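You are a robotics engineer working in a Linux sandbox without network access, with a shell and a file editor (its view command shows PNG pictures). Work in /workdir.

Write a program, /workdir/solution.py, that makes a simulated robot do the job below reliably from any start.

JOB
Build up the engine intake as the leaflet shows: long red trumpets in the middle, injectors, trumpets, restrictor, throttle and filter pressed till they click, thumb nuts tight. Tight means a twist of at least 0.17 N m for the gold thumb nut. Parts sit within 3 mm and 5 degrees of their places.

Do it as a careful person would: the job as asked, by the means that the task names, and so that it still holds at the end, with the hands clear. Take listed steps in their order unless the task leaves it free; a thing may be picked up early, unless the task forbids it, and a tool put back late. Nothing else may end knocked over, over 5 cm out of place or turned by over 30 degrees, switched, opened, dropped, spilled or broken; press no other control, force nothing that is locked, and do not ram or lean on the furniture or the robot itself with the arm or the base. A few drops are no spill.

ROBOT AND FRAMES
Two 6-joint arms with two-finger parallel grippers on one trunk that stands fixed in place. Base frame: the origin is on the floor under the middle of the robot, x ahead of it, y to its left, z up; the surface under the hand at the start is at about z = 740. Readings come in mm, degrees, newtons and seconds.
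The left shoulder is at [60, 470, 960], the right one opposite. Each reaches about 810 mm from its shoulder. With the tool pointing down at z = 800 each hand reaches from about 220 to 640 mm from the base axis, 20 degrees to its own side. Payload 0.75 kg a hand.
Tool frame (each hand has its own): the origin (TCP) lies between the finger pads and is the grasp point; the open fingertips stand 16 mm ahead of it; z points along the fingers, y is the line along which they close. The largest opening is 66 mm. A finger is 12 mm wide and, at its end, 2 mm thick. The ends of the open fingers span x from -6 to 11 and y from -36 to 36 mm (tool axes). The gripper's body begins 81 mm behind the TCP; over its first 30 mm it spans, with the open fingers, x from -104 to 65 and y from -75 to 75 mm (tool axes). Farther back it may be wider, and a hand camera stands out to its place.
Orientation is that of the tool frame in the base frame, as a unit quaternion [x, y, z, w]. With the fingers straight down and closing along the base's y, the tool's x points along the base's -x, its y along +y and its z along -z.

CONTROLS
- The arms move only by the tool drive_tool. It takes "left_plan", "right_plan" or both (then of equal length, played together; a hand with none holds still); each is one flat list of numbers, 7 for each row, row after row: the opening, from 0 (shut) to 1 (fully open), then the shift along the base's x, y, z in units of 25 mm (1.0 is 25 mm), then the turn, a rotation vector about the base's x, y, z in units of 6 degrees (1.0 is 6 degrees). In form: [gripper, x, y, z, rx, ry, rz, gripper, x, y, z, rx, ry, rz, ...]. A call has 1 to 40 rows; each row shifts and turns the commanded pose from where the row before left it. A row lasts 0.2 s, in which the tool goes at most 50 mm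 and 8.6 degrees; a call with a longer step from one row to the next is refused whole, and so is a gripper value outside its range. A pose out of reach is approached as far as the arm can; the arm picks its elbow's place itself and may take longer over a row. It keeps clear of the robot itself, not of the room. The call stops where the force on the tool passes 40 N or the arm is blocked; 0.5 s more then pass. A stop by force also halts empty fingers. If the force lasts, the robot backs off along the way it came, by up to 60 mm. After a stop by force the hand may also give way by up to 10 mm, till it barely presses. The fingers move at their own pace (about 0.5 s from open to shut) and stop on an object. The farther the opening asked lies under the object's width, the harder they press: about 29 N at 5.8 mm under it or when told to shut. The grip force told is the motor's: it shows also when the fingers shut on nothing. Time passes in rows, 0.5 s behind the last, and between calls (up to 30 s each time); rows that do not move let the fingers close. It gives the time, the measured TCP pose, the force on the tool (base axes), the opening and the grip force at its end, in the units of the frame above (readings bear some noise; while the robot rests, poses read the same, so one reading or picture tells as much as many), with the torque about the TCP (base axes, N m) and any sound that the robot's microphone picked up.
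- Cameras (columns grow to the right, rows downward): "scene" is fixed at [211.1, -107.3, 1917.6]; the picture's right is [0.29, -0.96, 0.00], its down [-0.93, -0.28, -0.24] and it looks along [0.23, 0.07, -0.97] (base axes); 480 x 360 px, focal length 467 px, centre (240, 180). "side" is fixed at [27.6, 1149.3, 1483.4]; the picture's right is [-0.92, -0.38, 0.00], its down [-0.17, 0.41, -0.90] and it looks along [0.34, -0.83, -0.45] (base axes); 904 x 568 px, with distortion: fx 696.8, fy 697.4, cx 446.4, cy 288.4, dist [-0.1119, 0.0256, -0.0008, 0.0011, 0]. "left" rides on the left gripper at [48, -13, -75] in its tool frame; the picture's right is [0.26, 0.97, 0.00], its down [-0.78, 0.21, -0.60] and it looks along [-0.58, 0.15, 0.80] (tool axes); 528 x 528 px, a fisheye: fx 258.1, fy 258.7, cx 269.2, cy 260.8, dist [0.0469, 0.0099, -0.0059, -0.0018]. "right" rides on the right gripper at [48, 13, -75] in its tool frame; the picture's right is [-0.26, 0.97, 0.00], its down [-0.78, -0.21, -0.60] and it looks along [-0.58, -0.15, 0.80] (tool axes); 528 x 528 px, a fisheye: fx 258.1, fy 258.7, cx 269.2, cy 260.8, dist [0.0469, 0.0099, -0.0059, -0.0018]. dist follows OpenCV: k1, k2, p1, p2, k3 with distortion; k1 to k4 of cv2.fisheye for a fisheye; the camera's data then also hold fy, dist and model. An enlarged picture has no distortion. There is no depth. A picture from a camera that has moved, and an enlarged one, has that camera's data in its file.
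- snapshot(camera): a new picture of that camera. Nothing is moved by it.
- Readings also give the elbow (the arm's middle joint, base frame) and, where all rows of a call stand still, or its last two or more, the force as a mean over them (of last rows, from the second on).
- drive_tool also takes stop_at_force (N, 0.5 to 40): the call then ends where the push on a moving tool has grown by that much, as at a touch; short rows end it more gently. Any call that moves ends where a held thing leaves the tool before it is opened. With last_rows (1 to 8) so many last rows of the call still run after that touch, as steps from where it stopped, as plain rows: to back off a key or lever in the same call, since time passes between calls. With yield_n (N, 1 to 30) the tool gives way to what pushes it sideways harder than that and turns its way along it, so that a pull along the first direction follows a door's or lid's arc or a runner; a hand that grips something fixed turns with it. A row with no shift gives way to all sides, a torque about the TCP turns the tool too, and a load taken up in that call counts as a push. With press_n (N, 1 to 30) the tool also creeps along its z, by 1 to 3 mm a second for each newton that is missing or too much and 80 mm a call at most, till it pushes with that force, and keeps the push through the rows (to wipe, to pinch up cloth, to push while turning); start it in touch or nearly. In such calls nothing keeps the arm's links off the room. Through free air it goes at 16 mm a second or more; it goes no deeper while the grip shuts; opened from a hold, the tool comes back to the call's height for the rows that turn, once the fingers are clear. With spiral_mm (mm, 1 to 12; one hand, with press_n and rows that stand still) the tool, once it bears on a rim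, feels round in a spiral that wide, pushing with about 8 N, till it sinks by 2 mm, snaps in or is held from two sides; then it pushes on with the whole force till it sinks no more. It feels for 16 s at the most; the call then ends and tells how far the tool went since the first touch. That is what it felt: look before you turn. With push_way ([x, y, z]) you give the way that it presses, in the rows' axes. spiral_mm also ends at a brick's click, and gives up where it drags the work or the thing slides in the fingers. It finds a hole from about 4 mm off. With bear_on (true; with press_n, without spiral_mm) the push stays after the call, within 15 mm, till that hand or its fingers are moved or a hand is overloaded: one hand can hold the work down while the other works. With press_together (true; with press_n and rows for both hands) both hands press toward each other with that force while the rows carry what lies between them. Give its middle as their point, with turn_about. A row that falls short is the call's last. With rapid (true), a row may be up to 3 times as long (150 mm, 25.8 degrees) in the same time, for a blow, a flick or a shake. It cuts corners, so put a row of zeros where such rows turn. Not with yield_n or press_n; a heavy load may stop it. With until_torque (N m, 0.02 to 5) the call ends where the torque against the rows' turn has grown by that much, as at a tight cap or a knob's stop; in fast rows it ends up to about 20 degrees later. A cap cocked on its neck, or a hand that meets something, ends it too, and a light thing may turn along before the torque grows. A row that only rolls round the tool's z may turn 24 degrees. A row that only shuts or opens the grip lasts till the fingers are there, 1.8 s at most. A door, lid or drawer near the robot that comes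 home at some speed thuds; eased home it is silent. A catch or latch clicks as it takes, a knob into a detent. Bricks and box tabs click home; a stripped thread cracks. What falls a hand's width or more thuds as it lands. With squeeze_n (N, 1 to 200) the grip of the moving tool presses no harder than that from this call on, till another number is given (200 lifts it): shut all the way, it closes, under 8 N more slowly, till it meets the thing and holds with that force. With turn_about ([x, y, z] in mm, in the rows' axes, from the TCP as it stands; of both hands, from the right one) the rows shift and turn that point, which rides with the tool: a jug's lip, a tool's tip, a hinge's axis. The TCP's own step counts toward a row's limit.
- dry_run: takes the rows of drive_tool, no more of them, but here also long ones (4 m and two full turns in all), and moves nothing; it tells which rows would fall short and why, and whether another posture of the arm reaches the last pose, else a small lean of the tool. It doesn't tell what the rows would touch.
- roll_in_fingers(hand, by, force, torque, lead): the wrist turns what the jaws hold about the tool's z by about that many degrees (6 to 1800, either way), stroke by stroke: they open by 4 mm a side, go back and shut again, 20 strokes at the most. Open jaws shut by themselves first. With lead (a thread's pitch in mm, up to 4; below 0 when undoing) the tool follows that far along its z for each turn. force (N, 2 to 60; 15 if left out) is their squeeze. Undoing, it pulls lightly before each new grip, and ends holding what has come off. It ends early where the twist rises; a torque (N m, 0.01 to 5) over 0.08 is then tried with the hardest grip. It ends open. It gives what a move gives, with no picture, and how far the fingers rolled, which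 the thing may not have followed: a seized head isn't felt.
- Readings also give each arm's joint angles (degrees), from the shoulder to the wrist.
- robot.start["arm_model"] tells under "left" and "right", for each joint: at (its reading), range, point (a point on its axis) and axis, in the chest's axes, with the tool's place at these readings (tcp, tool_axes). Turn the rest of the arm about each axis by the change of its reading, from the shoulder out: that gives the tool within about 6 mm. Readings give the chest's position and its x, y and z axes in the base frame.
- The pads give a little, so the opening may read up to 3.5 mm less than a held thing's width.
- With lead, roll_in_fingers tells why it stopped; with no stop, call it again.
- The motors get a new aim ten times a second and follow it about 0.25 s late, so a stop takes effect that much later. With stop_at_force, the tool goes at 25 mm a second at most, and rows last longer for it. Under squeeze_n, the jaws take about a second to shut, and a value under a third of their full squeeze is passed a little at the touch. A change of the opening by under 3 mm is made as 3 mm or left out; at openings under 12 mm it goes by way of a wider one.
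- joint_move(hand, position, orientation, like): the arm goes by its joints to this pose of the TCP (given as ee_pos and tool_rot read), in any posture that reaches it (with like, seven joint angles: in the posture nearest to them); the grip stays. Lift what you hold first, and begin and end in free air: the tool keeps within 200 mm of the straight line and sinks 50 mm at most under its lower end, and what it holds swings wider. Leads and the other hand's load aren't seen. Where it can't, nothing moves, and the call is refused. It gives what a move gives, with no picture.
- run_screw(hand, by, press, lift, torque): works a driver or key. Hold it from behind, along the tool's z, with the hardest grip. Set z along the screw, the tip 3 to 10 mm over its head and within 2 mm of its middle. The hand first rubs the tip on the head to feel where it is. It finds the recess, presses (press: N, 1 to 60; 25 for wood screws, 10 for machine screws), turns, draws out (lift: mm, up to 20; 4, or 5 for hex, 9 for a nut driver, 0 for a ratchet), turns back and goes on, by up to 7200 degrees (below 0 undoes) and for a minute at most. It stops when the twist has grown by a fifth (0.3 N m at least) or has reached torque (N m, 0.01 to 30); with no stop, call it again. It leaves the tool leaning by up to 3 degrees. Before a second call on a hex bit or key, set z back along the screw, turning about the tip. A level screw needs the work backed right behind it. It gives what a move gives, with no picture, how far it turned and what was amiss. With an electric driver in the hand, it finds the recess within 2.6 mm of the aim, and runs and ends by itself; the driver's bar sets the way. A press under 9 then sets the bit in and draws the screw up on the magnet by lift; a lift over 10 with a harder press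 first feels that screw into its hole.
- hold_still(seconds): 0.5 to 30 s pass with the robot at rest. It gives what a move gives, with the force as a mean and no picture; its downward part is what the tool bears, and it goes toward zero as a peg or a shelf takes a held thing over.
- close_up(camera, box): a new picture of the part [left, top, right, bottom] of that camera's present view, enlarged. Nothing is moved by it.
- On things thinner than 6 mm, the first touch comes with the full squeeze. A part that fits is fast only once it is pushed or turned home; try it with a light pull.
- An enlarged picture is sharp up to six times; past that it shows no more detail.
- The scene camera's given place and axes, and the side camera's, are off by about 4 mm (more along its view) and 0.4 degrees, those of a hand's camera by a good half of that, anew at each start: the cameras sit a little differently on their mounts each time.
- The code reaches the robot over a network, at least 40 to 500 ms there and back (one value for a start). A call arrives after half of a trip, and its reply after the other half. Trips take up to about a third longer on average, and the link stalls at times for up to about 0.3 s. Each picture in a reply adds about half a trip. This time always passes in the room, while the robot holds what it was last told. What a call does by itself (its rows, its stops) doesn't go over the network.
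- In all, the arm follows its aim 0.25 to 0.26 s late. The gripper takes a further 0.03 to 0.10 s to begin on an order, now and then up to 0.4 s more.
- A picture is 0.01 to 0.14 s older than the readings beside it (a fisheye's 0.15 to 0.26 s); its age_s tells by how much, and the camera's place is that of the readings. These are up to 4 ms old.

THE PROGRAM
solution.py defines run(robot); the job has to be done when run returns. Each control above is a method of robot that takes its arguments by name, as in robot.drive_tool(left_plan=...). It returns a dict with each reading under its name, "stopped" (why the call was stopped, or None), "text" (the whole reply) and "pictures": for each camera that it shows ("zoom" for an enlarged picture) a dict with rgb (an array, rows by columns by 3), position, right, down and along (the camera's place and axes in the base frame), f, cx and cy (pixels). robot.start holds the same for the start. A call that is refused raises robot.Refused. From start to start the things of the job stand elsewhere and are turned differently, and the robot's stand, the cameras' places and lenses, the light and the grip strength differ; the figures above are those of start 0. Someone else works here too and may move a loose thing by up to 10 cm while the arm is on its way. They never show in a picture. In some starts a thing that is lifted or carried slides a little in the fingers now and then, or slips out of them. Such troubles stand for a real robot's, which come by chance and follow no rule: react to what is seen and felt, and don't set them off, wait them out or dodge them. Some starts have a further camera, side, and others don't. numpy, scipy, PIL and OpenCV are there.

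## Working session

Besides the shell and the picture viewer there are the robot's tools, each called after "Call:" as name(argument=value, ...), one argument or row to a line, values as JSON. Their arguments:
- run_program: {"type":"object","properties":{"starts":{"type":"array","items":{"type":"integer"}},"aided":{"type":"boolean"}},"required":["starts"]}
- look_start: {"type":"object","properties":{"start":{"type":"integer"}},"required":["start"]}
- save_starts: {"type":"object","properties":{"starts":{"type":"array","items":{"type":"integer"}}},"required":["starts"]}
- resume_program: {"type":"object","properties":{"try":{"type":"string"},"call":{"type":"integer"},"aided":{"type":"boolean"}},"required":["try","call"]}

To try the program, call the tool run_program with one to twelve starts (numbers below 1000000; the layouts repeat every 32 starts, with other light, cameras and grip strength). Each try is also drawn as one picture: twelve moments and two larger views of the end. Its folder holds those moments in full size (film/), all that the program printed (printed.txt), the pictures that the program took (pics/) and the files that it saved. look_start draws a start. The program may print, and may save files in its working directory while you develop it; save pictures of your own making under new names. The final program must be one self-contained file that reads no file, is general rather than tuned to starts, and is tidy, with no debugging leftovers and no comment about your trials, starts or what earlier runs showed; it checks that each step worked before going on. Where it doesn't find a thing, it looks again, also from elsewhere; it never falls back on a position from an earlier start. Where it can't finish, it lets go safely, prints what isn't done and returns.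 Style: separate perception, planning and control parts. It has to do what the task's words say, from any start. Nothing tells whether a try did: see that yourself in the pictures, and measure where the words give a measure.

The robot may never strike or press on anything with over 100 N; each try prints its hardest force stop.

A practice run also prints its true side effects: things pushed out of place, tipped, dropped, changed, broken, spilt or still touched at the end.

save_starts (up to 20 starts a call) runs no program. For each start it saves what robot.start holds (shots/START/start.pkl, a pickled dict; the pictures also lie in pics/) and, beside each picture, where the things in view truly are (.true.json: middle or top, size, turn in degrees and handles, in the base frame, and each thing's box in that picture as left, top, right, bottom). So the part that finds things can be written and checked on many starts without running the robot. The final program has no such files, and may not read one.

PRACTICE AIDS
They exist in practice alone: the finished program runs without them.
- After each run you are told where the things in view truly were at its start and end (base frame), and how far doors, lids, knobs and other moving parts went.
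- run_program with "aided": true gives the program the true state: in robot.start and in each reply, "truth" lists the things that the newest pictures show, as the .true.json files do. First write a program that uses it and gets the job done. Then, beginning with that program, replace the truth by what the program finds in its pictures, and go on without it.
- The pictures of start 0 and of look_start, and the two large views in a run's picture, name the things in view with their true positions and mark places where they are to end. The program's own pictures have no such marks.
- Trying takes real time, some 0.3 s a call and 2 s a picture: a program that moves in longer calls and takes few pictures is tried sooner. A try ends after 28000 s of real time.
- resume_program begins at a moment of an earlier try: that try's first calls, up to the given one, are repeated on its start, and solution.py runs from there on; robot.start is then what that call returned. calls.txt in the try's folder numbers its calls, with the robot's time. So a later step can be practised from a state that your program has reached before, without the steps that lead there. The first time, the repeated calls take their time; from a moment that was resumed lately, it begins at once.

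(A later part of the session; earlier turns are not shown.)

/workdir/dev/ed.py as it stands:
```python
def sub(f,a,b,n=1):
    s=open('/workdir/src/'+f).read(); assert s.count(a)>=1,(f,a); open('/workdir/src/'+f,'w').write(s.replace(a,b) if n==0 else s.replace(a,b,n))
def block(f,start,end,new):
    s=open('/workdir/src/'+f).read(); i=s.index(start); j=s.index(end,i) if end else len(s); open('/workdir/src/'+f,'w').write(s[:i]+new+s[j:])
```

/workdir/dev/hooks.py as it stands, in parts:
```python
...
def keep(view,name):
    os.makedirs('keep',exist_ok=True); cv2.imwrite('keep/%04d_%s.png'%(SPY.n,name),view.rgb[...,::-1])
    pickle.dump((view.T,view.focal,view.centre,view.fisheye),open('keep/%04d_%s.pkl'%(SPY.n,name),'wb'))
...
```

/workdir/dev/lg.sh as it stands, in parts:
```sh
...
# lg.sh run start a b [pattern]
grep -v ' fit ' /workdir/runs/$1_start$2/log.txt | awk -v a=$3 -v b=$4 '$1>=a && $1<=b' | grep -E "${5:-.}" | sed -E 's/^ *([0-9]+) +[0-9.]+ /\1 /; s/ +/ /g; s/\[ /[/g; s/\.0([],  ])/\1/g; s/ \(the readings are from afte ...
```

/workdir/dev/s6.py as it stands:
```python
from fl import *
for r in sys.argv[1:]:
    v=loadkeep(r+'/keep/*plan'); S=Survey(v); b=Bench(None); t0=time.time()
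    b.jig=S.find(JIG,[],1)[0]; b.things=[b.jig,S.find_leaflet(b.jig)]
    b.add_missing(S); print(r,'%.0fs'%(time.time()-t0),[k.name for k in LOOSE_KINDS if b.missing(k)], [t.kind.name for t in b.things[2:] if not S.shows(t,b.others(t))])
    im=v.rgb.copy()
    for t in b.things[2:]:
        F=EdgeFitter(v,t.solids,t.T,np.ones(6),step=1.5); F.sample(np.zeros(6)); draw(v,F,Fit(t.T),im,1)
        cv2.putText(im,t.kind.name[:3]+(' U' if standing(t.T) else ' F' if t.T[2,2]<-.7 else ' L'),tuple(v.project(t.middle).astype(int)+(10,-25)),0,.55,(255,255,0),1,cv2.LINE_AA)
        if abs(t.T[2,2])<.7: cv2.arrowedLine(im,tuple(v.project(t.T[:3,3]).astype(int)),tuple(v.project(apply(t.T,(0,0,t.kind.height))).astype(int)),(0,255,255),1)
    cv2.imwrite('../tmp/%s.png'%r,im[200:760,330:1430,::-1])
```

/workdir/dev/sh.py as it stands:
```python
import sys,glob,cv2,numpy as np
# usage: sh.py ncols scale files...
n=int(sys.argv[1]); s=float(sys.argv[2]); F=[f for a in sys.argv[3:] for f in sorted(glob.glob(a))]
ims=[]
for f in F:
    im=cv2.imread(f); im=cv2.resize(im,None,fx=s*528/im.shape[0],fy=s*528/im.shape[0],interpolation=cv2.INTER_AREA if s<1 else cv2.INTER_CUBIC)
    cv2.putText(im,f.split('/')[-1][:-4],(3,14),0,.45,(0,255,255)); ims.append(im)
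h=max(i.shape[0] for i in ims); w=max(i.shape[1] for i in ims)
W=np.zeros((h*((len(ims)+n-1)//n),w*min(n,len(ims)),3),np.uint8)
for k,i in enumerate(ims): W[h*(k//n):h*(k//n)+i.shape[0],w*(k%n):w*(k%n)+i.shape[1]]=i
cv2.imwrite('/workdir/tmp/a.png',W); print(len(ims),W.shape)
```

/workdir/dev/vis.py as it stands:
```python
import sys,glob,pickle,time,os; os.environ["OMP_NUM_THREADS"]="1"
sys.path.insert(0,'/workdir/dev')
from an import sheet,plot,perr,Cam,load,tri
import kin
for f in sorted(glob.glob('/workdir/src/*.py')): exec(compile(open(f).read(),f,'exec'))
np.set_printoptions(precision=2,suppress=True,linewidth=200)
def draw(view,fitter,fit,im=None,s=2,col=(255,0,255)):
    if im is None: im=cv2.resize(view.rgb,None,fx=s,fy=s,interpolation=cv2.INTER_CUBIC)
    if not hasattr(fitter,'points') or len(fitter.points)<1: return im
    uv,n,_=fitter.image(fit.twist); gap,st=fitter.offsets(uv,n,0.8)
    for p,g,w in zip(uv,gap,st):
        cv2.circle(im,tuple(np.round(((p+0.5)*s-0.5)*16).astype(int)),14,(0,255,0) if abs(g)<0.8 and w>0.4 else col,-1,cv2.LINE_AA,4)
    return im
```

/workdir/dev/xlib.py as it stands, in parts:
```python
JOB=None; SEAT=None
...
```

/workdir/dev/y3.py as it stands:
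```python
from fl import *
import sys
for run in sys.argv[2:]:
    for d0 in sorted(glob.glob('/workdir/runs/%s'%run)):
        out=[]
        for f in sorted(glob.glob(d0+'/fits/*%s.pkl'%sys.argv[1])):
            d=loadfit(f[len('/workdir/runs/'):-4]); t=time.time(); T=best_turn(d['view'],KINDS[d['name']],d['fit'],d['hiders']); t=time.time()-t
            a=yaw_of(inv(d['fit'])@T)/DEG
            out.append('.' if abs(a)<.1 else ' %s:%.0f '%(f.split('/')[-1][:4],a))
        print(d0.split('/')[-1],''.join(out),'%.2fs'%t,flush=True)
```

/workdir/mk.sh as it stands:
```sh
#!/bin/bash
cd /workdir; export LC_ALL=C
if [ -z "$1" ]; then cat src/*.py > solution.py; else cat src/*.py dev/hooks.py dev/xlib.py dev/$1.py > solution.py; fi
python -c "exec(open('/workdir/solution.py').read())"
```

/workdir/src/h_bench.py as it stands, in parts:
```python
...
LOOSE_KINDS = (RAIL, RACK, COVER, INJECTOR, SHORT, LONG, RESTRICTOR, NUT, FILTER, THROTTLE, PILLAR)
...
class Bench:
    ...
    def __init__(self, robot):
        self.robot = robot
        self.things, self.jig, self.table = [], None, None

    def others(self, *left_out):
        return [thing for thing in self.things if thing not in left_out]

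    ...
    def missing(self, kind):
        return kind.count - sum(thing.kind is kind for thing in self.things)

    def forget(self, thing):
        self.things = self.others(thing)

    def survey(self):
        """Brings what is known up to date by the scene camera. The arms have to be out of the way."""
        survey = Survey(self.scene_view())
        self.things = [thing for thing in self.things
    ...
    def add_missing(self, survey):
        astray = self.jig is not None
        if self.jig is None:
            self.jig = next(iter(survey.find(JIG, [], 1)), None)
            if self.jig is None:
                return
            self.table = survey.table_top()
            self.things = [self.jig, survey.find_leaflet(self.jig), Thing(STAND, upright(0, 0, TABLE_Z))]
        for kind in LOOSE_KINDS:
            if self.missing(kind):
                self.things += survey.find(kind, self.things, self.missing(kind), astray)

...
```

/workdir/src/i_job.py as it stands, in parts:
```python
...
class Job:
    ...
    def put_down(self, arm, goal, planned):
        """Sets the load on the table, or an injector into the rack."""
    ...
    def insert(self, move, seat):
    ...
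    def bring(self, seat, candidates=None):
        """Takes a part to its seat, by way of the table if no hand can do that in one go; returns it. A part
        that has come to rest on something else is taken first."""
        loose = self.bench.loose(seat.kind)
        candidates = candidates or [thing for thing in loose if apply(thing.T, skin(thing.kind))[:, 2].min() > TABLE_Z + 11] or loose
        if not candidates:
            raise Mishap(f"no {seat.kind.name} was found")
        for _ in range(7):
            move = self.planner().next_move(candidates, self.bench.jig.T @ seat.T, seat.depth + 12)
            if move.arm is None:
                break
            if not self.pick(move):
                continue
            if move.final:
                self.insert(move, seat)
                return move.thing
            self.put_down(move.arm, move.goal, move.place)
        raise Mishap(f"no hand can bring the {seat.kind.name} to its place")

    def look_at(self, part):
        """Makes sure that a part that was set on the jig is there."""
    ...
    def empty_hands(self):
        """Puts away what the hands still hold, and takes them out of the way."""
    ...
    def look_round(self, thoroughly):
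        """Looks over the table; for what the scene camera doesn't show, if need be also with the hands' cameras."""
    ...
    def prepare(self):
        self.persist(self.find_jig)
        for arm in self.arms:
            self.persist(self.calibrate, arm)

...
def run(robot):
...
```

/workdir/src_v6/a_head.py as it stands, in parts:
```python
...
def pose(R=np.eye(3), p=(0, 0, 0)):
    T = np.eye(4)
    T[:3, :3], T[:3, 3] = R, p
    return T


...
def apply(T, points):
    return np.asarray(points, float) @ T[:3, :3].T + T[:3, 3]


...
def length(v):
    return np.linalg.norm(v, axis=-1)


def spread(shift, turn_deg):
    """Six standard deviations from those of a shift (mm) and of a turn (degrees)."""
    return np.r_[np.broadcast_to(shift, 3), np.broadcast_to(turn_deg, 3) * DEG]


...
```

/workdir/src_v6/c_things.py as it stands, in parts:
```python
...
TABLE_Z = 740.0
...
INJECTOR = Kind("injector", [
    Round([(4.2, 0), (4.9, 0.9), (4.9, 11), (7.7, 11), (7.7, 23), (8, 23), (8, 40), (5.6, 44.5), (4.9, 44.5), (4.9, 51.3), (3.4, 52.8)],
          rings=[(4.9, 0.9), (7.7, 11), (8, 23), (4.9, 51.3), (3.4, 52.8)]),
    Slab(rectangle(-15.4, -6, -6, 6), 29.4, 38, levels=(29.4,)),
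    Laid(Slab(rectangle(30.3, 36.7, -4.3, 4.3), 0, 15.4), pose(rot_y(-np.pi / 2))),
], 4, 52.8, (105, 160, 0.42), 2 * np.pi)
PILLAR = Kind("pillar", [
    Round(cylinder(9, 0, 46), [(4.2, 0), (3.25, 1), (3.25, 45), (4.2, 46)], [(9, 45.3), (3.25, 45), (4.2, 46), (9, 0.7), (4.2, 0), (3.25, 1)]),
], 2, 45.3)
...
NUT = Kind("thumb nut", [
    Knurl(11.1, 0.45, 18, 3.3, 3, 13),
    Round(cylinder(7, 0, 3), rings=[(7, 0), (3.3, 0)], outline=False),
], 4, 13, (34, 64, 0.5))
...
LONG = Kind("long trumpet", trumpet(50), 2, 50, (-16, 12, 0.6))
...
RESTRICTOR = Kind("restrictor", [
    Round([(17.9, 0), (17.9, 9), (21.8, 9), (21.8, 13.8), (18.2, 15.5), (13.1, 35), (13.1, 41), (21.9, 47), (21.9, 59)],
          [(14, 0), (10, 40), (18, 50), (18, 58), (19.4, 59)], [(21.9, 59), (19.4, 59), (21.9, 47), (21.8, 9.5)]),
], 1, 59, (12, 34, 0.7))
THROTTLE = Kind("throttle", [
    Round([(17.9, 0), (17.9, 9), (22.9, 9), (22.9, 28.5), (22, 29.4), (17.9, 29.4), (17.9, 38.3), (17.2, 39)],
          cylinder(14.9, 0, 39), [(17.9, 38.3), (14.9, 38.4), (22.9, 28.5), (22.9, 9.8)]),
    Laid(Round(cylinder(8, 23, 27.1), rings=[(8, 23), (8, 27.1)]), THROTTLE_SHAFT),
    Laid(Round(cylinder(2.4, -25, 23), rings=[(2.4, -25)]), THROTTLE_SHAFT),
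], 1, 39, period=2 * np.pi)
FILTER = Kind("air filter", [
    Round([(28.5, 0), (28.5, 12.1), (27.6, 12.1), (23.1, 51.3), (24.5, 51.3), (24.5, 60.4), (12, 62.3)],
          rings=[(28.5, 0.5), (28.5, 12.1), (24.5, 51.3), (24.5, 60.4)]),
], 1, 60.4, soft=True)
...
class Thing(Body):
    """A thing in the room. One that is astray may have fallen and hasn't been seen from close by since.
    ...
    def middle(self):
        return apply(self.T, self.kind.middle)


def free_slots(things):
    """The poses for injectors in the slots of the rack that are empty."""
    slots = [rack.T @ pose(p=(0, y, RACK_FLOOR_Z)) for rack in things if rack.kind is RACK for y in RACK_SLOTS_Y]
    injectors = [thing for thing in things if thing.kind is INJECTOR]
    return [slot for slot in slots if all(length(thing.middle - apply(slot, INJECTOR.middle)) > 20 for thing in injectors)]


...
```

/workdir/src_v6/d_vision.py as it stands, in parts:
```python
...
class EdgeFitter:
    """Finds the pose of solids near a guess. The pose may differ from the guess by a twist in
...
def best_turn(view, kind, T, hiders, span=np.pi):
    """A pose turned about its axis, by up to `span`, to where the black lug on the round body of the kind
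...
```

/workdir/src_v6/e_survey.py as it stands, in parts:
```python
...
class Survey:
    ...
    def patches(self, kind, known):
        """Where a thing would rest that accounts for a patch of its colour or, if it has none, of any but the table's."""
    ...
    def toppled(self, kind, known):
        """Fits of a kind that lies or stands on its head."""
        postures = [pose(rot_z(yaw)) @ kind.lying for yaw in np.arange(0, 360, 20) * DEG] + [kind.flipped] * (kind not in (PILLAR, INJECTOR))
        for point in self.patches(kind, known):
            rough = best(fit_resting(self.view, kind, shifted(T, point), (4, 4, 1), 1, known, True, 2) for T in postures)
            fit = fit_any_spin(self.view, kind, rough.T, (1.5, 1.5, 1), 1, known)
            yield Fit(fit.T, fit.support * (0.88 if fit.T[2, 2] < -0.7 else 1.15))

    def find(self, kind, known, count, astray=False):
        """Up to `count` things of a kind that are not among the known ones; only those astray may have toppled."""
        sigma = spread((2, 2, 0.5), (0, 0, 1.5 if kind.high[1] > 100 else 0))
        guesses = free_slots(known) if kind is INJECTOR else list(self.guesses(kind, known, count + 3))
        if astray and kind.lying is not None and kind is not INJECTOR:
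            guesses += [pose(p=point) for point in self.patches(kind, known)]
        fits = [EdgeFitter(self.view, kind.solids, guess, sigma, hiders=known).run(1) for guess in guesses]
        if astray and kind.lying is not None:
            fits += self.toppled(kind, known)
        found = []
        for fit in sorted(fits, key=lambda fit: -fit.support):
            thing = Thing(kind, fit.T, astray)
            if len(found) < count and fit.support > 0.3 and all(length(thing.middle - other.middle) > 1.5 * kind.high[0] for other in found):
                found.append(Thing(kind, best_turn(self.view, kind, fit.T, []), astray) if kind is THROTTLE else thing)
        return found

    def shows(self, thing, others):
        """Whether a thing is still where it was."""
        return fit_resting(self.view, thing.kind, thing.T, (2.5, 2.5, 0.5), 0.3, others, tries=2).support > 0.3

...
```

```bash
cd /workdir/dev && cat nut2.py | head -30; python nut2.py 035 | cut -c1-200 | head -40; grep -h "stroke True" ../runs/035_start109/log.txt | sed -E 's/^ *([0-9]+) +[0-9.]+ /\1 /' | cut -c1-170 | head -24
```

```text
from vis import *
import re
res=[]
for run in sorted(glob.glob('/workdir/runs/%s_start*'%sys.argv[1])):
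    last=None; line=''; sign=''
    for l in open(run+'/log.txt'):
        w=l.split()
        if len(w)<3 or not w[0].isdigit(): continue
        if w[2]=='STROKES':
            print(line); v=[float(x) for x in l.split('[')[1].split(']')[0].split()]; line='%s %s l%d s%d:'%(run[-2:],w[0],v[0],v[1]-v[2]); last=None
        if w[2]=='stroke':
            m=np.array(re.findall(r'\[\S+ (\S+) z\S+ o([\d.]+)',l),float).reshape(-1,2)
            sign=('o' if len(m) and np.ptp(m[:,1])>0.55 else '')+('w' if len(m) and m[:,0].max()>5 else '')+('S' if 'STOP' in l else '')
        if w[2]=='SEEN' and w[3]=='thumb' and line:
            f=glob.glob(run+'/fits/%04d_*nut.pkl'%int(w[0]))[0]; y=yaw_of(pickle.load(open(f,'rb'))['fit'])/DEG
            t=re.search(r'yaw (\S+)',l); ty=float(t[1]) if t else 0; z=float(l.split('[')[1].split()[2])
            if last and z<3.2: line+=' %s%+.0f|%.0f'%(sign,wrap(y-last[0],20),-wrap(ty-last[1],360))
            last=(y,ty)
    print(line)

00 305 l5 s130: +5|135 +5|135 +5|135 +5|135 +5|135 +6|135 +5|134 +4|136 o+4|36 w-0|1 o-1|1 o-1|1
00 541 l30 s110: +6|114 +9|111 +7|113 -10|110 +5|115 +9|111 +6|115 +8|112 +8|112 o+4|36 ow-3|3 ow-1|1 ow-2|2
00 1007 l40 s110: -9|109 +4|115 -9|109 +5|116 -9|109 +4|116 -10|110 +4|116 o-6|46 o-2|2 o-4|4 o-1|1 o-1|1
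00 1282 l45 s70: -4|65 +8|72 -2|62 +6|74 -1|61 +6|75 +0|60 +4|76 o-0|60 +3|77 o+1|59 -8|69 o+3|16 o-1|1 o-0|-0

03 252 l35 s90: -10|90 -10|90 -10|89 -10|90 +10|90 +10|91 +10|90 -10|90 -10|89 -10|90 +10|90 o-2|62 w-3|4 w-1|-0
03 534 l0 s130: +5|135 +5|135 +4|136 +6|134 +5|135 +5|135 +5|135 +7|133 ow+2|18 ow-0|-0 ow-1|1
03 1009 l50 s70: o-9|90 o+10|89 +6|74 -4|65 +3|77 o+2|57 +5|76 +1|59 o-9|89 o-9|89 +9|70 -6|67 o+8|31 o-7|8 o-2|1 o-1|1 o-1|1
03 1355 l30 s110: +4|115 -8|109 +6|113 +8|112 +6|114 +9|111 +8|112 +8|112 o+6|54 o-2|2 o-1|2 o-1|1

07 237 l5 s130: +6|134 +4|136 +5|135 +5|135 +6|134 +4|135 +6|134 +5|136 ow-2|22 ow-1|1 o-2|2
07 462 l0 s130: +5|135 +5|135 +5|135 +5|135 +5|135 +5|135 +6|134 o-5|25 o-2|2 o-1|1 o-1|1
07 884 l35 s110: +7|113 +9|111 +6|114 +9|111 +8|112 +8|112 -8|109 +5|114 o-2|62 o-1|1 o-1|1
07 1150 l25 s110: +7|112 +8|112 -10|110 +6|114 +9|112 +5|115 +10|110 +7|114 o+2|58 o-3|3 o-1|1

08 285 l35 s90: -9|90 +9|91 -9|89 +9|90 -10|90 +10|90 +10|90 -9|90 -10|90 +8|91 -9|90 -8|87 o-1|22 o-1|-0 o-0|1
08 573 l25 s110: +2|117 +8|112 +6|114 +8|112 +7|113 +9|110 +6|114 +10|111 +7|113 o-1|21 o-1|1 o-5|5 o-1|-0 o-1|1 o-1|1
08 1114 l50 s50: -6|45 -5|45 -4|44 -5|46 -5|45 -5|45 -5|45 -5|45 -6|45 -6|46 -4|44 -5|45 -5|45 -6|45 -4|44 -5|45 -1|41 o-1|1 o-1|-0 o-1|1 o-0|-0
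08 1628 l45 s70: +7|73 -2|62 +4|77 o+0|59 +6|73 +0|60 +4|77 +1|59 +5|75 -0|60 +3|77 o+1|59 +5|75 o+1|59 +7|73 +5|55 o-2|2 o-1|1 o-1|-0

09 265 l35 s90: -9|90 -9|89 +9|91 +9|90 -10|90 +10|90 -10|90 -10|90 -10|90 -9|89 +9|91 +9|90 -9|90 o-2|82 o-2|2 w-1|1
09 529 l0 s130: +4|135 +5|135 +5|135 +5|135 +5|135 +5|136 +5|135 +7|133 ow+5|15 o-1|1 ow-0|-0 ow+0|-0
09 998 l50 s70: +3|76 +2|59 +5|75 +0|60 +7|72 -2|63 +4|75 +1|60 +7|72 -3|63 +5|74 -0|61 +8|71 -3|64 o+6|54 o+4|15 o-1|1 o-4|4 o-0|1 -1|-0 -0|1 -1|1 -0|-0 -1|1 o-1|1
09 1405 l30 s110: +6|114 +9|111 +8|112 +8|112 +10|110 +4|116 +10|111 +6|114 o-2|62 o-4|4 ow-1|2 ow-1|1

10 252 l35 s90: +8|91 -10|90 -10|90 +10|90 -10|90 -9|89 +9|91 +10|90 +9|91 -4|84 o-6|6 o-1|1 o-0|-0 o-0|-0 o-0|-0
10 548 l0 s130: +6|134 +5|135 +5|135 +5|135 +5|135 +5|135 +9|131 ow+10|11 w-1|-0 w-0|-0 w-0|-0
10 1004 l50 s70: +5|75 o+1|59 o-6|86 +5|75 -3|64 o-7|87 +6|74 -3|64 +1|78 o+4|56 +2|79 o+3|57 +4|76 o+1|60 o-2|42 o-9|9 -2|2 -1|1 -0|-0 -1|1 -0|-0 o-1|1 o-1|1
10 1395 l30 s110: +9|111 +6|114 +9|111 +6|114 +8|112 +7|113 -8|108 +3|118 +10|110 o-9|49 o-1|2 o-1|1 o-1|1

11 257 l5 s130: +5|135 +5|135 +4|135 +5|135 +5|135 +4|136 +6|134 o-2|122 -2|2 o-1|1
11 504 l30 s110: +4|116 +10|110 +5|116 +6|113 +9|112 +8|112 +7|113 +6|113 -10|110 o-0|20 o-0|1 w-1|1
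11 991 l45 s110: -6|106 +1|119 +7|113 +8|111 -9|110 +3|117 +4|116 -7|108 o+1|79 ow-3|2 o-3|4
11 1246 l45 s70: o-9|90 +8|72 -6|66 +6|74 -1|61 o-7|88 +9|71 -7|66 o-7|87 +7|73 -5|65 o-6|86 o-0|20 o-4|4 o-1|-0 o-0|1

97 281 l0 s130: +4|136 +6|134 +5|135 +5|135 +5|135 +5|135 +6|135 +6|134 ow+1|19 o-1|1 ow-1|1
97 527 l0 s130: +5|134 +5|136 +5|135 +6|134 +4|136 +5|135 +6|134 +4|136 ow+1|39 o-1|1 owS-1|1
97 981 l35 s110: +4|116 +10|111 +6|113 +9|111 +5|115 +9|111 +7|113 o+5|75 o-1|2 o-2|1 o-1|1
97 1254 l35 s130: +5|134 +6|134 +4|136 +5|135 +5|135 +6|134 +5|135 o-1|42 o-1|1 w-0|-0
493 stroke True [-0.04 0.6 z0.2 o20.3] [0.02 1.2 z-0.3 o20.3] [0.42 1.4 z-0.6 o20.9]
501 stroke True [-0.01 1.0 z-1.4 o20.9] [0.07 1.7 z-1.6 o21.8] [0.34 3.9 z-1.6 o20.6]
508 stroke True [-0.07 1.1 z-0.1 o21.2] [0.28 5.3 z-0.8 o21.5]
709 stroke True [-0.05 0.4 z0.5 o21.5] [0.31 1.4 z-0.4 o21.2] [0.21 8.0 z-0.3 o19.7]
717 stroke True [0.08 3.4 z0.4 o21.5] [0.09 4.6 z-0.4 o20.6]
725 stroke True [0.12 3.4 z0.6 o21.5] [-0.06 9.6 z-1.1 o17.1]
733 stroke True [0.20 3.2 z0.2 o21.5] [-0.07 9.8 z-0.3 o16.8]
1299 stroke True [0.15 0.3 z0.3 o21.8] [0.34 1.5 z0.1 o20.6] [0.33 1.8 z-0.6 o21.8]
1308 stroke True [0.33 0.5 z0.2 o21.8] [-0.06 1.4 z-0.0 o20.6] [-0.16 1.8 z-0.7 o21.8]
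1317 stroke True [0.11 0.5 z-0.5 o21.8] [-0.10 1.6 z-0.6 o20.6] [0.23 1.8 z-0.8 o21.5]
1326 stroke True [0.23 0.6 z0.3 o21.5] [-0.31 1.8 z0.2 o20.9] [0.44 2.1 z-0.5 o21.5]
1383 stroke True [0.26 0.5 z0.8 o20.9] [-0.02 1.8 z0.5 o21.5] [0.48 1.8 z-0.4 o21.2]
1608 stroke True [0.14 1.0 z1.0 o21.8] [-0.08 0.9 z0.3 o20.6] [0.29 1.0 z0.1 o20.6] [0.10 1.5 z-1.1 o21.8]
1617 stroke True [-0.03 0.9 z-0.0 o21.2] [0.16 1.2 z-0.5 o21.5] [-0.09 0.8 z-1.2 o20.6] [0.05 2.7 z-1.1 o21.8]
1625 stroke True [-0.06 1.6 z-0.4 o21.5] [0.14 3.6 z-0.5 o21.2] [0.19 8.9 z-1.4 o19.7]
1633 stroke True [-0.15 1.6 z0.1 o21.5] [0.13 3.6 z-0.6 o20.9] [-0.06 8.9 z-1.3 o19.7]
```

```bash
cd /workdir && cat dev/x13.py; cat dev/res.sh; cat dev/xr.py; cat > dev/x15.py <<'EOF'
def main(robot):
    global JOB
    job=Job(robot); JOB=job; job.prepare()
    b=job.bench; known=[t for t in b.things if t.kind in LOOSE_KINDS]
    b.things=[t for t in b.things if t.kind not in (NUT,PILLAR,THROTTLE,LONG,RESTRICTOR,FILTER)]
    b.survey=lambda: None
    pv=plan_view
    def spy(tiles,*a):
        v=pv(tiles,*a); keep(v,'plan'); return v
    globals()['plan_view']=spy
    job.look_round(True); job.empty_hands()
    for t in b.things:
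        if t.astray:
            k=min((k for k in known if k.kind is t.kind),key=lambda k:length(k.middle-t.middle))
            print(t.kind.name,(t.middle-k.middle).round(),t.T[:3,2].round(1),end='; ')
    print('missing',[k.name for k in LOOSE_KINDS if b.missing(k)])
EOF
./mk.sh x15 && echo ok
```

```text
def lay(job,thing,posture,rng):
    P=job.planner(); kind=thing.kind
    for limits in (UTMOST,):
        opts=[]
        for arm in job.arms:
            for grip in [GRIPS[kind]]+[g for g in SPARE_GRIPS.get(kind,[]) if not g.roll]:
                if np.isinf(P.stances(arm,thing,grip,thing.T,PICK_LIFT,limits)[1].min()): continue
                pl=P.resting_places(thing,(arm,),posture)
                for k in rng.permutation(len(pl))[:8]: opts.append(P.transfer(arm,thing,grip,thing.T,pl[k],PICK_LIFT,limits))
    m=cheapest(opts)
    if m.arm is None: say('no way',kind.name); return
    say('LAY',kind.name,m.arm.name,'lean',round(lean_of(m.pick)/DEG),round(lean_of(m.place)/DEG),'roll',round(roll_of(m.pick)/DEG),round(roll_of(m.place)/DEG),m.goal[:3,3],m.goal[:3,2])
    if job.pick(m): job.put_down(m.arm,m.goal,m.place); say('laid',*true_of(thing))
def drop(job,thing,rng):
    P=job.planner(); kind=thing.kind
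    m=cheapest(P.transfer(arm,thing,GRIPS[kind],thing.T,shifted(thing.T,0.1*UP),PICK_LIFT) for arm in job.arms)
    if m.arm is None or not job.pick(m): return
    a=m.arm; T=a.tool; l=lean_of(T); l2=l-rng.uniform(35,60)*DEG
    a.slide(hand_pose(apply(T,PINCH)+5*UP,heading_of(T),l2),20); a.load=None; a.set_jaws(66); a.rise(30); say('dropped',kind.name,*true_of(thing))
def main(robot):
    global JOB,SEAT
    start=int(os.getcwd().split('start')[-1]); rng=np.random.default_rng(start)
    job=JOB=Job(robot); job.prepare(); checkpoint(job,'cal'); b=job.bench
    for kind,n in ((INJECTOR,1),(SHORT,0),(LONG,0),(LONG,1),(RESTRICTOR,0),(THROTTLE,0),(FILTER,0),(PILLAR,0),(NUT,0),(NUT,1)):
        try:
            thing=b.loose(kind)[n]
            if start%2: drop(job,thing,rng)
            else:
                lay(job,thing,kind.lying,rng)
                if (kind,n) in ((LONG,1),(NUT,1)) or kind in (RESTRICTOR,FILTER,THROTTLE) and rng.random()<0.4: lay(job,thing,kind.flipped,rng)
        except Mishap:
            try: job.empty_hands()
            except Mishap: job.empty_hands()
    job.empty_hands(); keep(b.scene_view(),'plan'); checkpoint(job,'laid')
    pickle.dump([(t.kind.name,t.T) for t in b.things],open('believed.pkl','wb'))
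#!/bin/bash
# res.sh run_start cpname first last -> builds a resume script
cd /workdir
printf "def main(robot):\n    steps(restore('/workdir/runs/$1/cp_$2.pkl'),$3,$4)\n" > dev/xr.py; ./mk.sh xr && grep "CHECKPOINT $2" runs/$1/log.txt
def main(robot):
    steps(restore('/workdir/runs/031_start43/cp_rail_pillars.pkl'),2,3)
ok
```

Call:
run_program(
  starts=[128,131],
  aided=true,
)

```text
start 128: the program ran to its end; ended at 189 s after 53 calls; force stops 0; side effects: none; picture: runs/036_start128/film.png
truly, at the start (base frame, mm): rail pillar middle [574.0, 230.0, 763.0], turned -113.0 degrees; rail pillar middle [697.0, 183.0, 763.0], turned -118.0 degrees; fuel rail middle [296.0, -78.0, 749.0], turned -83.0 degrees; plenum cover middle [596.0, 343.0, 778.0], turned 1.0 degrees; fuel injector middle [383.0, 102.0, 773.0], turned -83.0 degrees; fuel injector middle [390.0, 48.0, 773.0], turned -83.0 degrees; fuel injector middle [396.0, -7.0, 773.0], turned -83.0 degrees; fuel injector middle [403.0, -62.0, 773.0], turned -83.0 degrees; gold thumb nut middle [328.0, 113.0, 746.0], turned -94.0 degrees; gold thumb nut middle [307.0, 165.0, 746.0], turned -103.0 degrees; short intake trumpet middle [344.0, -258.0, 758.0], turned -93.0 degrees; long intake trumpet middle [317.0, -342.0, 765.0], turned -124.0 degrees; long intake trumpet middle [492.0, -241.0, 765.0], turned -101.0 degrees; short intake trumpet middle [420.0, -396.0, 758.0], turned -108.0 degrees; gold thumb nut middle [524.0, 134.0, 746.0], turned -76.0 degrees; gold thumb nut middle [624.0, 173.0, 746.0], turned -63.0 degrees
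truly, at the end (base frame, mm): rail pillar middle [574.0, 230.0, 763.0], turned -113.0 degrees; rail pillar middle [697.0, 183.0, 763.0], turned -118.0 degrees; fuel rail middle [296.0, -78.0, 749.0], turned -83.0 degrees; plenum cover middle [596.0, 343.0, 778.0], turned 1.0 degrees; fuel injector middle [383.0, 102.0, 773.0], turned -83.0 degrees; fuel injector middle [390.0, 48.0, 773.0], turned -83.0 degrees; fuel injector middle [396.0, -7.0, 773.0], turned -83.0 degrees; fuel injector middle [403.0, -62.0, 773.0], turned -83.0 degrees; gold thumb nut middle [328.0, 113.0, 746.0], turned -94.0 degrees; gold thumb nut middle [307.0, 165.0, 746.0], turned -103.0 degrees; short intake trumpet middle [344.0, -258.0, 758.0], turned -93.0 degrees; long intake trumpet middle [317.0, -342.0, 765.0], turned -124.0 degrees; long intake trumpet middle [492.0, -241.0, 765.0], turned -101.0 degrees; short intake trumpet middle [420.0, -396.0, 758.0], turned -108.0 degrees; gold thumb nut middle [524.0, 134.0, 746.0], turned -76.0 degrees; gold thumb nut middle [624.0, 173.0, 746.0], turned -63.0 degrees
0 MISHAP the jig wasn't found
pillar [-112.  358.  -14.] [-1.  -0.1 -0. ]; thumb nut [ 1.  0. -0.] [ 0. -0.  1.]; thumb nut [ 2.  1. -0.] [-0. -0.  1.]; thumb nut [ 1.  0. -0.] [0. 0. 1.]; thumb nut [3. 2. 0.] [0. 0. 1.]; throttle [ 40. 631.   3.] [ 1.  0. -0.]; pillar [ 2.  2. -0.] [-0. -0.  1.]; long trumpet [1. 3. 0.] [-0. -0.  1.]; long trumpet [1. 2. 0.] [ 0. -0.  1.]; air filter [2. 2. 0.] [0. 0. 1.]; restrictor [1. 2. 0.] [-0.  0.  1.]; missing []
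real 192s

start 131: the program ran to its end; ended at 226 s after 53 calls; force stops 0; side effects: none; picture: runs/036_start131/film.png
truly, at the start (base frame, mm): rail pillar middle [609.0, 206.0, 763.0], turned -61.0 degrees; rail pillar middle [676.0, 219.0, 763.0], turned -112.0 degrees; fuel rail middle [270.0, 9.0, 749.0], turned -83.0 degrees; plenum cover middle [474.0, 373.0, 778.0], turned 19.0 degrees; fuel injector middle [348.0, 48.0, 773.0], turned -87.0 degrees; fuel injector middle [351.0, -7.0, 773.0], turned -87.0 degrees; fuel injector middle [353.0, -62.0, 773.0], turned -87.0 degrees; fuel injector middle [356.0, -117.0, 773.0], turned -87.0 degrees; gold thumb nut middle [316.0, 178.0, 746.0], turned -111.0 degrees; gold thumb nut middle [366.0, 159.0, 746.0], turned -62.0 degrees; short intake trumpet middle [367.0, -195.0, 758.0], turned -87.0 degrees; long intake trumpet middle [286.0, -197.0, 765.0], turned -60.0 degrees; long intake trumpet middle [469.0, -210.0, 765.0], turned -97.0 degrees; short intake trumpet middle [402.0, -413.0, 758.0], turned -77.0 degrees; gold thumb nut middle [497.0, 206.0, 746.0], turned -92.0 degrees; gold thumb nut middle [574.0, 258.0, 746.0], turned -63.0 degrees
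truly, at the end (base frame, mm): rail pillar middle [609.0, 206.0, 763.0], turned -61.0 degrees; rail pillar middle [676.0, 219.0, 763.0], turned -112.0 degrees; fuel rail middle [270.0, 9.0, 749.0], turned -83.0 degrees; plenum cover middle [474.0, 373.0, 778.0], turned 19.0 degrees; fuel injector middle [348.0, 48.0, 773.0], turned -87.0 degrees; fuel injector middle [351.0, -7.0, 773.0], turned -87.0 degrees; fuel injector middle [353.0, -62.0, 773.0], turned -87.0 degrees; fuel injector middle [356.0, -117.0, 773.0], turned -87.0 degrees; gold thumb nut middle [316.0, 178.0, 746.0], turned -111.0 degrees; gold thumb nut middle [366.0, 159.0, 746.0], turned -62.0 degrees; short intake trumpet middle [367.0, -195.0, 758.0], turned -87.0 degrees; long intake trumpet middle [286.0, -197.0, 765.0], turned -60.0 degrees; long intake trumpet middle [469.0, -210.0, 765.0], turned -97.0 degrees; short intake trumpet middle [402.0, -413.0, 758.0], turned -77.0 degrees; gold thumb nut middle [497.0, 206.0, 746.0], turned -92.0 degrees; gold thumb nut middle [574.0, 258.0, 746.0], turned -63.0 degrees
0 MISHAP the jig wasn't found
thumb nut [-0.  2. -0.] [ 0. -0.  1.]; thumb nut [ 1.  1. -0.] [-0.  0.  1.]; thumb nut [ 1.  1. -0.] [ 0. -0.  1.]; thumb nut [ 2. -1.  5.] [ 0.2 -1.  -0. ]; pillar [2. 3. 0.] [ 0. -0.  1.]; pillar [2. 2. 0.] [ 0. -0.  1.]; air filter [-196.  385.   -4.] [-1.  -0.1 -0.1]; long trumpet [3. 2. 0.] [-0. -0.  1.]; long trumpet [1. 2. 0.] [-0. -0.  1.]; restrictor [1. 1. 0.] [-0. -0.  1.]; throttle [-137.   18.    1.] [-0. -0. -1.]; missing []
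real 250s
```

```bash
cd /workdir/dev; ls ../runs/036_start128/keep ../runs/036_start131/keep; cd ..; python dev/sh.py 2 0.8 'runs/036_start128/keep/004[5-9]*.png' 'runs/036_start131/keep/004[5-9]*.png'
```

```text
../runs/036_start128/keep:
0043_plan.pkl
0043_plan.png
0045_plan.pkl
0045_plan.png
0047_plan.pkl
0047_plan.png
0050_plan.pkl
0050_plan.png
0052_plan.pkl
0052_plan.png

../runs/036_start131/keep:
0043_plan.pkl
0043_plan.png
0045_plan.pkl
0045_plan.png
0047_plan.pkl
0047_plan.png
0050_plan.pkl
0050_plan.png
0052_plan.pkl
0052_plan.png
4 (844, 1636, 3)
```

View /workdir/tmp/a.png

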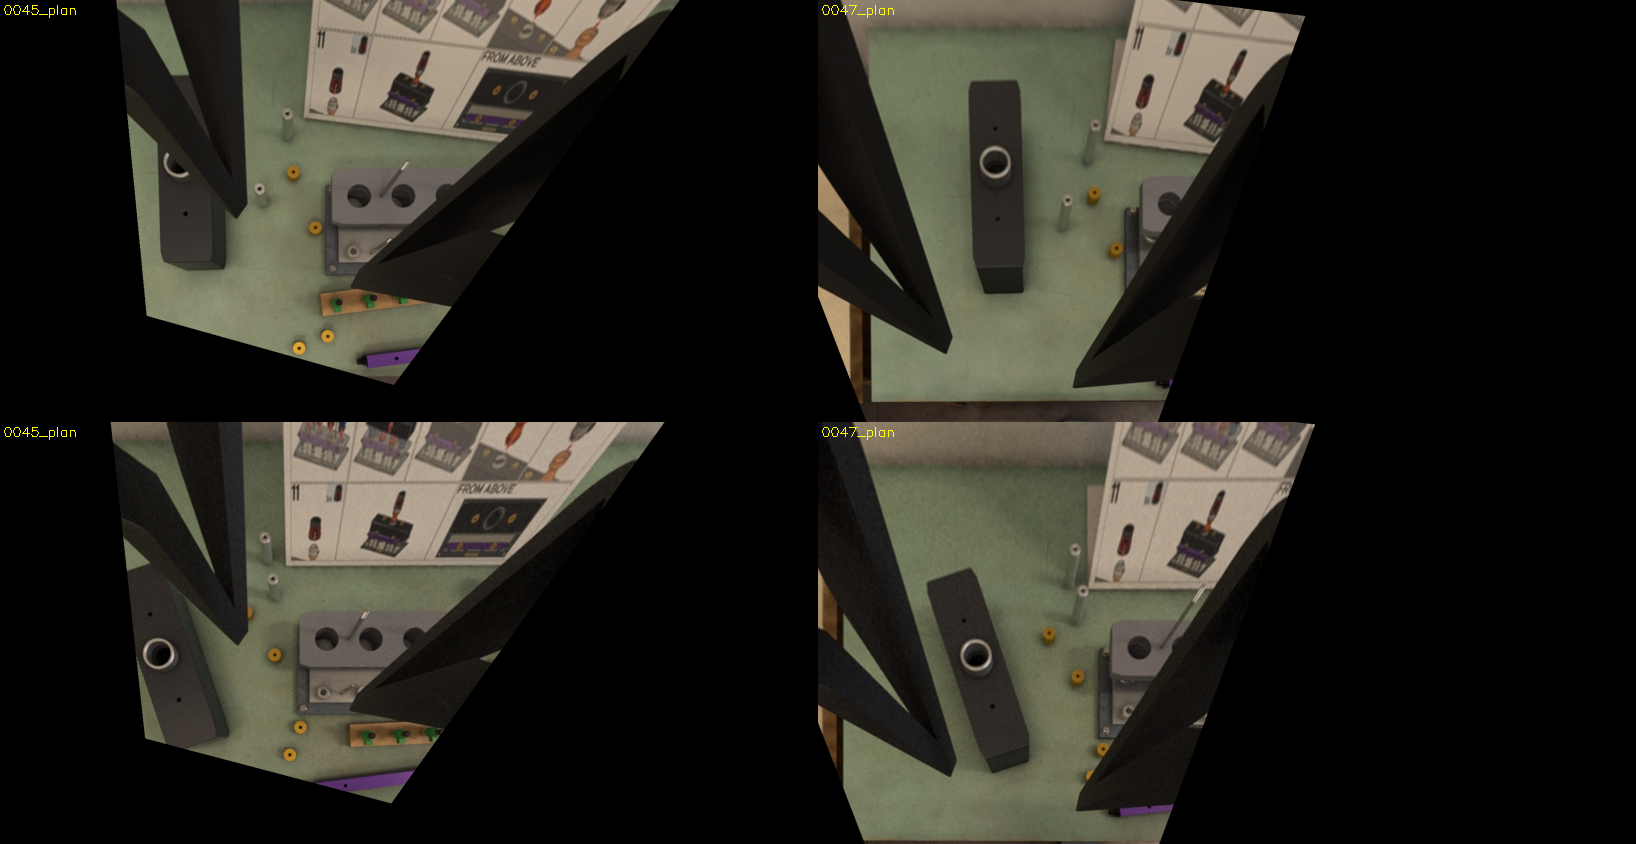

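```bash
cd /workdir && cat > tmp/e.py <<'EOF'
import sys; sys.path.insert(0,'/workdir/dev')
from ed import *
f='c_things.py'
sub(f,'''        return apply(self.T, self.kind.middle)

''','''        return apply(self.T, self.kind.middle)

    def coincides(self, other):
        return other.kind is self.kind and length(self.middle - other.middle) < 10 and self.T[:3, 2] @ other.T[:3, 2] > 0.9

''')
f='e_survey.py'
block(f,'    def find(self','    def shows','''    def find(self, kind, known, count, astray=False, phantoms=()):
        """Up to `count` things of a kind that are not among the known ones; only those astray may have toppled.
        A find counts for less where phantoms, finds that came to nothing, were before."""
        sigma = spread((2, 2, 0.5), (0, 0, 1.5 if kind.high[1] > 100 else 0))
        guesses = free_slots(known) if kind is INJECTOR else list(self.guesses(kind, known, count + 3))
        if astray and kind.lying is not None and kind is not INJECTOR:
            guesses += [pose(p=point) for point in self.patches(kind, known)]
        fits = [EdgeFitter(self.view, kind.solids, guess, sigma, hiders=known).run(1) for guess in guesses]
        if astray and kind.lying is not None:
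            fits += self.toppled(kind, known)
        trust = lambda fit: fit.support * 0.8 ** sum(map(Thing(kind, fit.T).coincides, phantoms))
        found = []
        for fit in sorted(fits, key=trust, reverse=True):
            thing = Thing(kind, fit.T, astray)
            if len(found) < count and trust(fit) > 0.3 and all(length(thing.middle - other.middle) > 1.5 * kind.high[0] for other in found):
                found.append(Thing(kind, best_turn(self.view, kind, fit.T, []), astray) if kind is THROTTLE else thing)
        return found

''')
f='h_bench.py'
sub(f,'self.things, self.jig, self.table = [], None, None','self.things, self.phantoms, self.jig, self.table = [], [], None, None')
sub(f,'''        self.things = self.others(thing)

''','''        self.things = self.others(thing)
        if thing.astray:
            self.phantoms.append(thing)

''')
sub(f,'self.missing(kind), astray)','self.missing(kind), astray, self.phantoms)')
f='i_job.py'
sub(f,'''            self.put_down(move.arm, move.goal, move.place)
        raise''','''            self.put_down(move.arm, move.goal, move.place)
        for thing in candidates:
            self.bench.forget(thing)
        raise''')
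EOF
python tmp/e.py && ./mk.sh x8 && echo built && cat dev/s4.py | head -20; ls runs/02[6-9]*/keep/*plan.png runs/030*/keep/*plan.png 2>/dev/null | head -20
```

```text
built
from fl import *
def postures(kind):
    return [np.eye(4),kind.flipped]+[pose(rot_z(y))@kind.lying for y in np.arange(0,360,30)*DEG]
for r in sys.argv[1:]:
    v=loadkeep(r+'/keep/*plan'); S=Survey(v); jig=S.find(JIG,[],1)[0]; known=[jig,S.find_leaflet(jig)]
    for k in (RAIL,RACK,COVER): known+=S.find(k,known,1)
    known+=S.find_injectors(known[3]); print(r,len(known)-5); im=cv2.resize(v.rgb,None,fx=2,fy=2,interpolation=cv2.INTER_CUBIC)
    for kind in (INJECTOR,SHORT,LONG,RESTRICTOR,NUT,FILTER,THROTTLE,PILLAR):
        new=[]
        for p in S.patches(kind,known):
            t0=time.time(); fits=[fit_resting(v,kind,pose(p=p)@P,(4,4,1),1,known,True,1) for P in postures(kind)]
            b=best(*fits); L=sorted(fits[2:],key=lambda f:-f.support); rev=[f for f in L if f.T[:3,2]@L[0].T[:3,2]<0][0]
            print(' ',kind.name[:6],p.round(),'up %.2f/%d flip %.2f/%d lie %.2f/%d rev %.2f'%(fits[0].support,fits[0].count,fits[1].support,fits[1].count,L[0].support,L[0].count,rev.support),'%.0fs'%(time.time()-t0)); new.append(b)
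        for b in sorted(new,key=lambda f:-f.support)[:kind.count-sum(t.kind is kind for t in known)]:
            if b.support>0.3:
                F=EdgeFitter(v,kind.solids,b.T,np.ones(6),hiders=known); F.sample(np.zeros(6)); draw(v,F,Fit(b.T),im); known.append(Thing(kind,b.T))
    cv2.imwrite('../tmp/%s.png'%r,im[...,::-1])
runs/029_start12/keep/0020_plan.png
runs/029_start13/keep/0018_plan.png
runs/029_start14/keep/0018_plan.png
runs/029_start15/keep/0020_plan.png
runs/030_start32/keep/0267_plan.png
runs/030_start35/keep/0142_plan.png
runs/030_start41/keep/0164_plan.png
```

```bash
cd /workdir && cat > tmp/e.py <<'EOF'
import sys; sys.path.insert(0,'/workdir/dev')
from ed import *
f='i_job.py'
sub(f,'''        for thing in candidates:
            self.bench.forget(thing)
''','''        for thing in candidates:
            if thing.astray and thing.T[2, 3] < TABLE_Z + 50:
                self.bench.forget(thing)
''')
EOF
python tmp/e.py && ./mk.sh x8 && echo built && cd dev && python s6.py 030_start32 030_start35 && python y3.py 2>/dev/null; cd ..
```

```text
built
030_start32 48s [] []
030_start35 45s [] []
```

```bash
cd /workdir && sed -i 's/if thing.astray and thing.T\[2, 3\] < TABLE_Z + 50:/if thing.astray:/' src/i_job.py && ./mk.sh x8 && echo built
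```

```text
built
```

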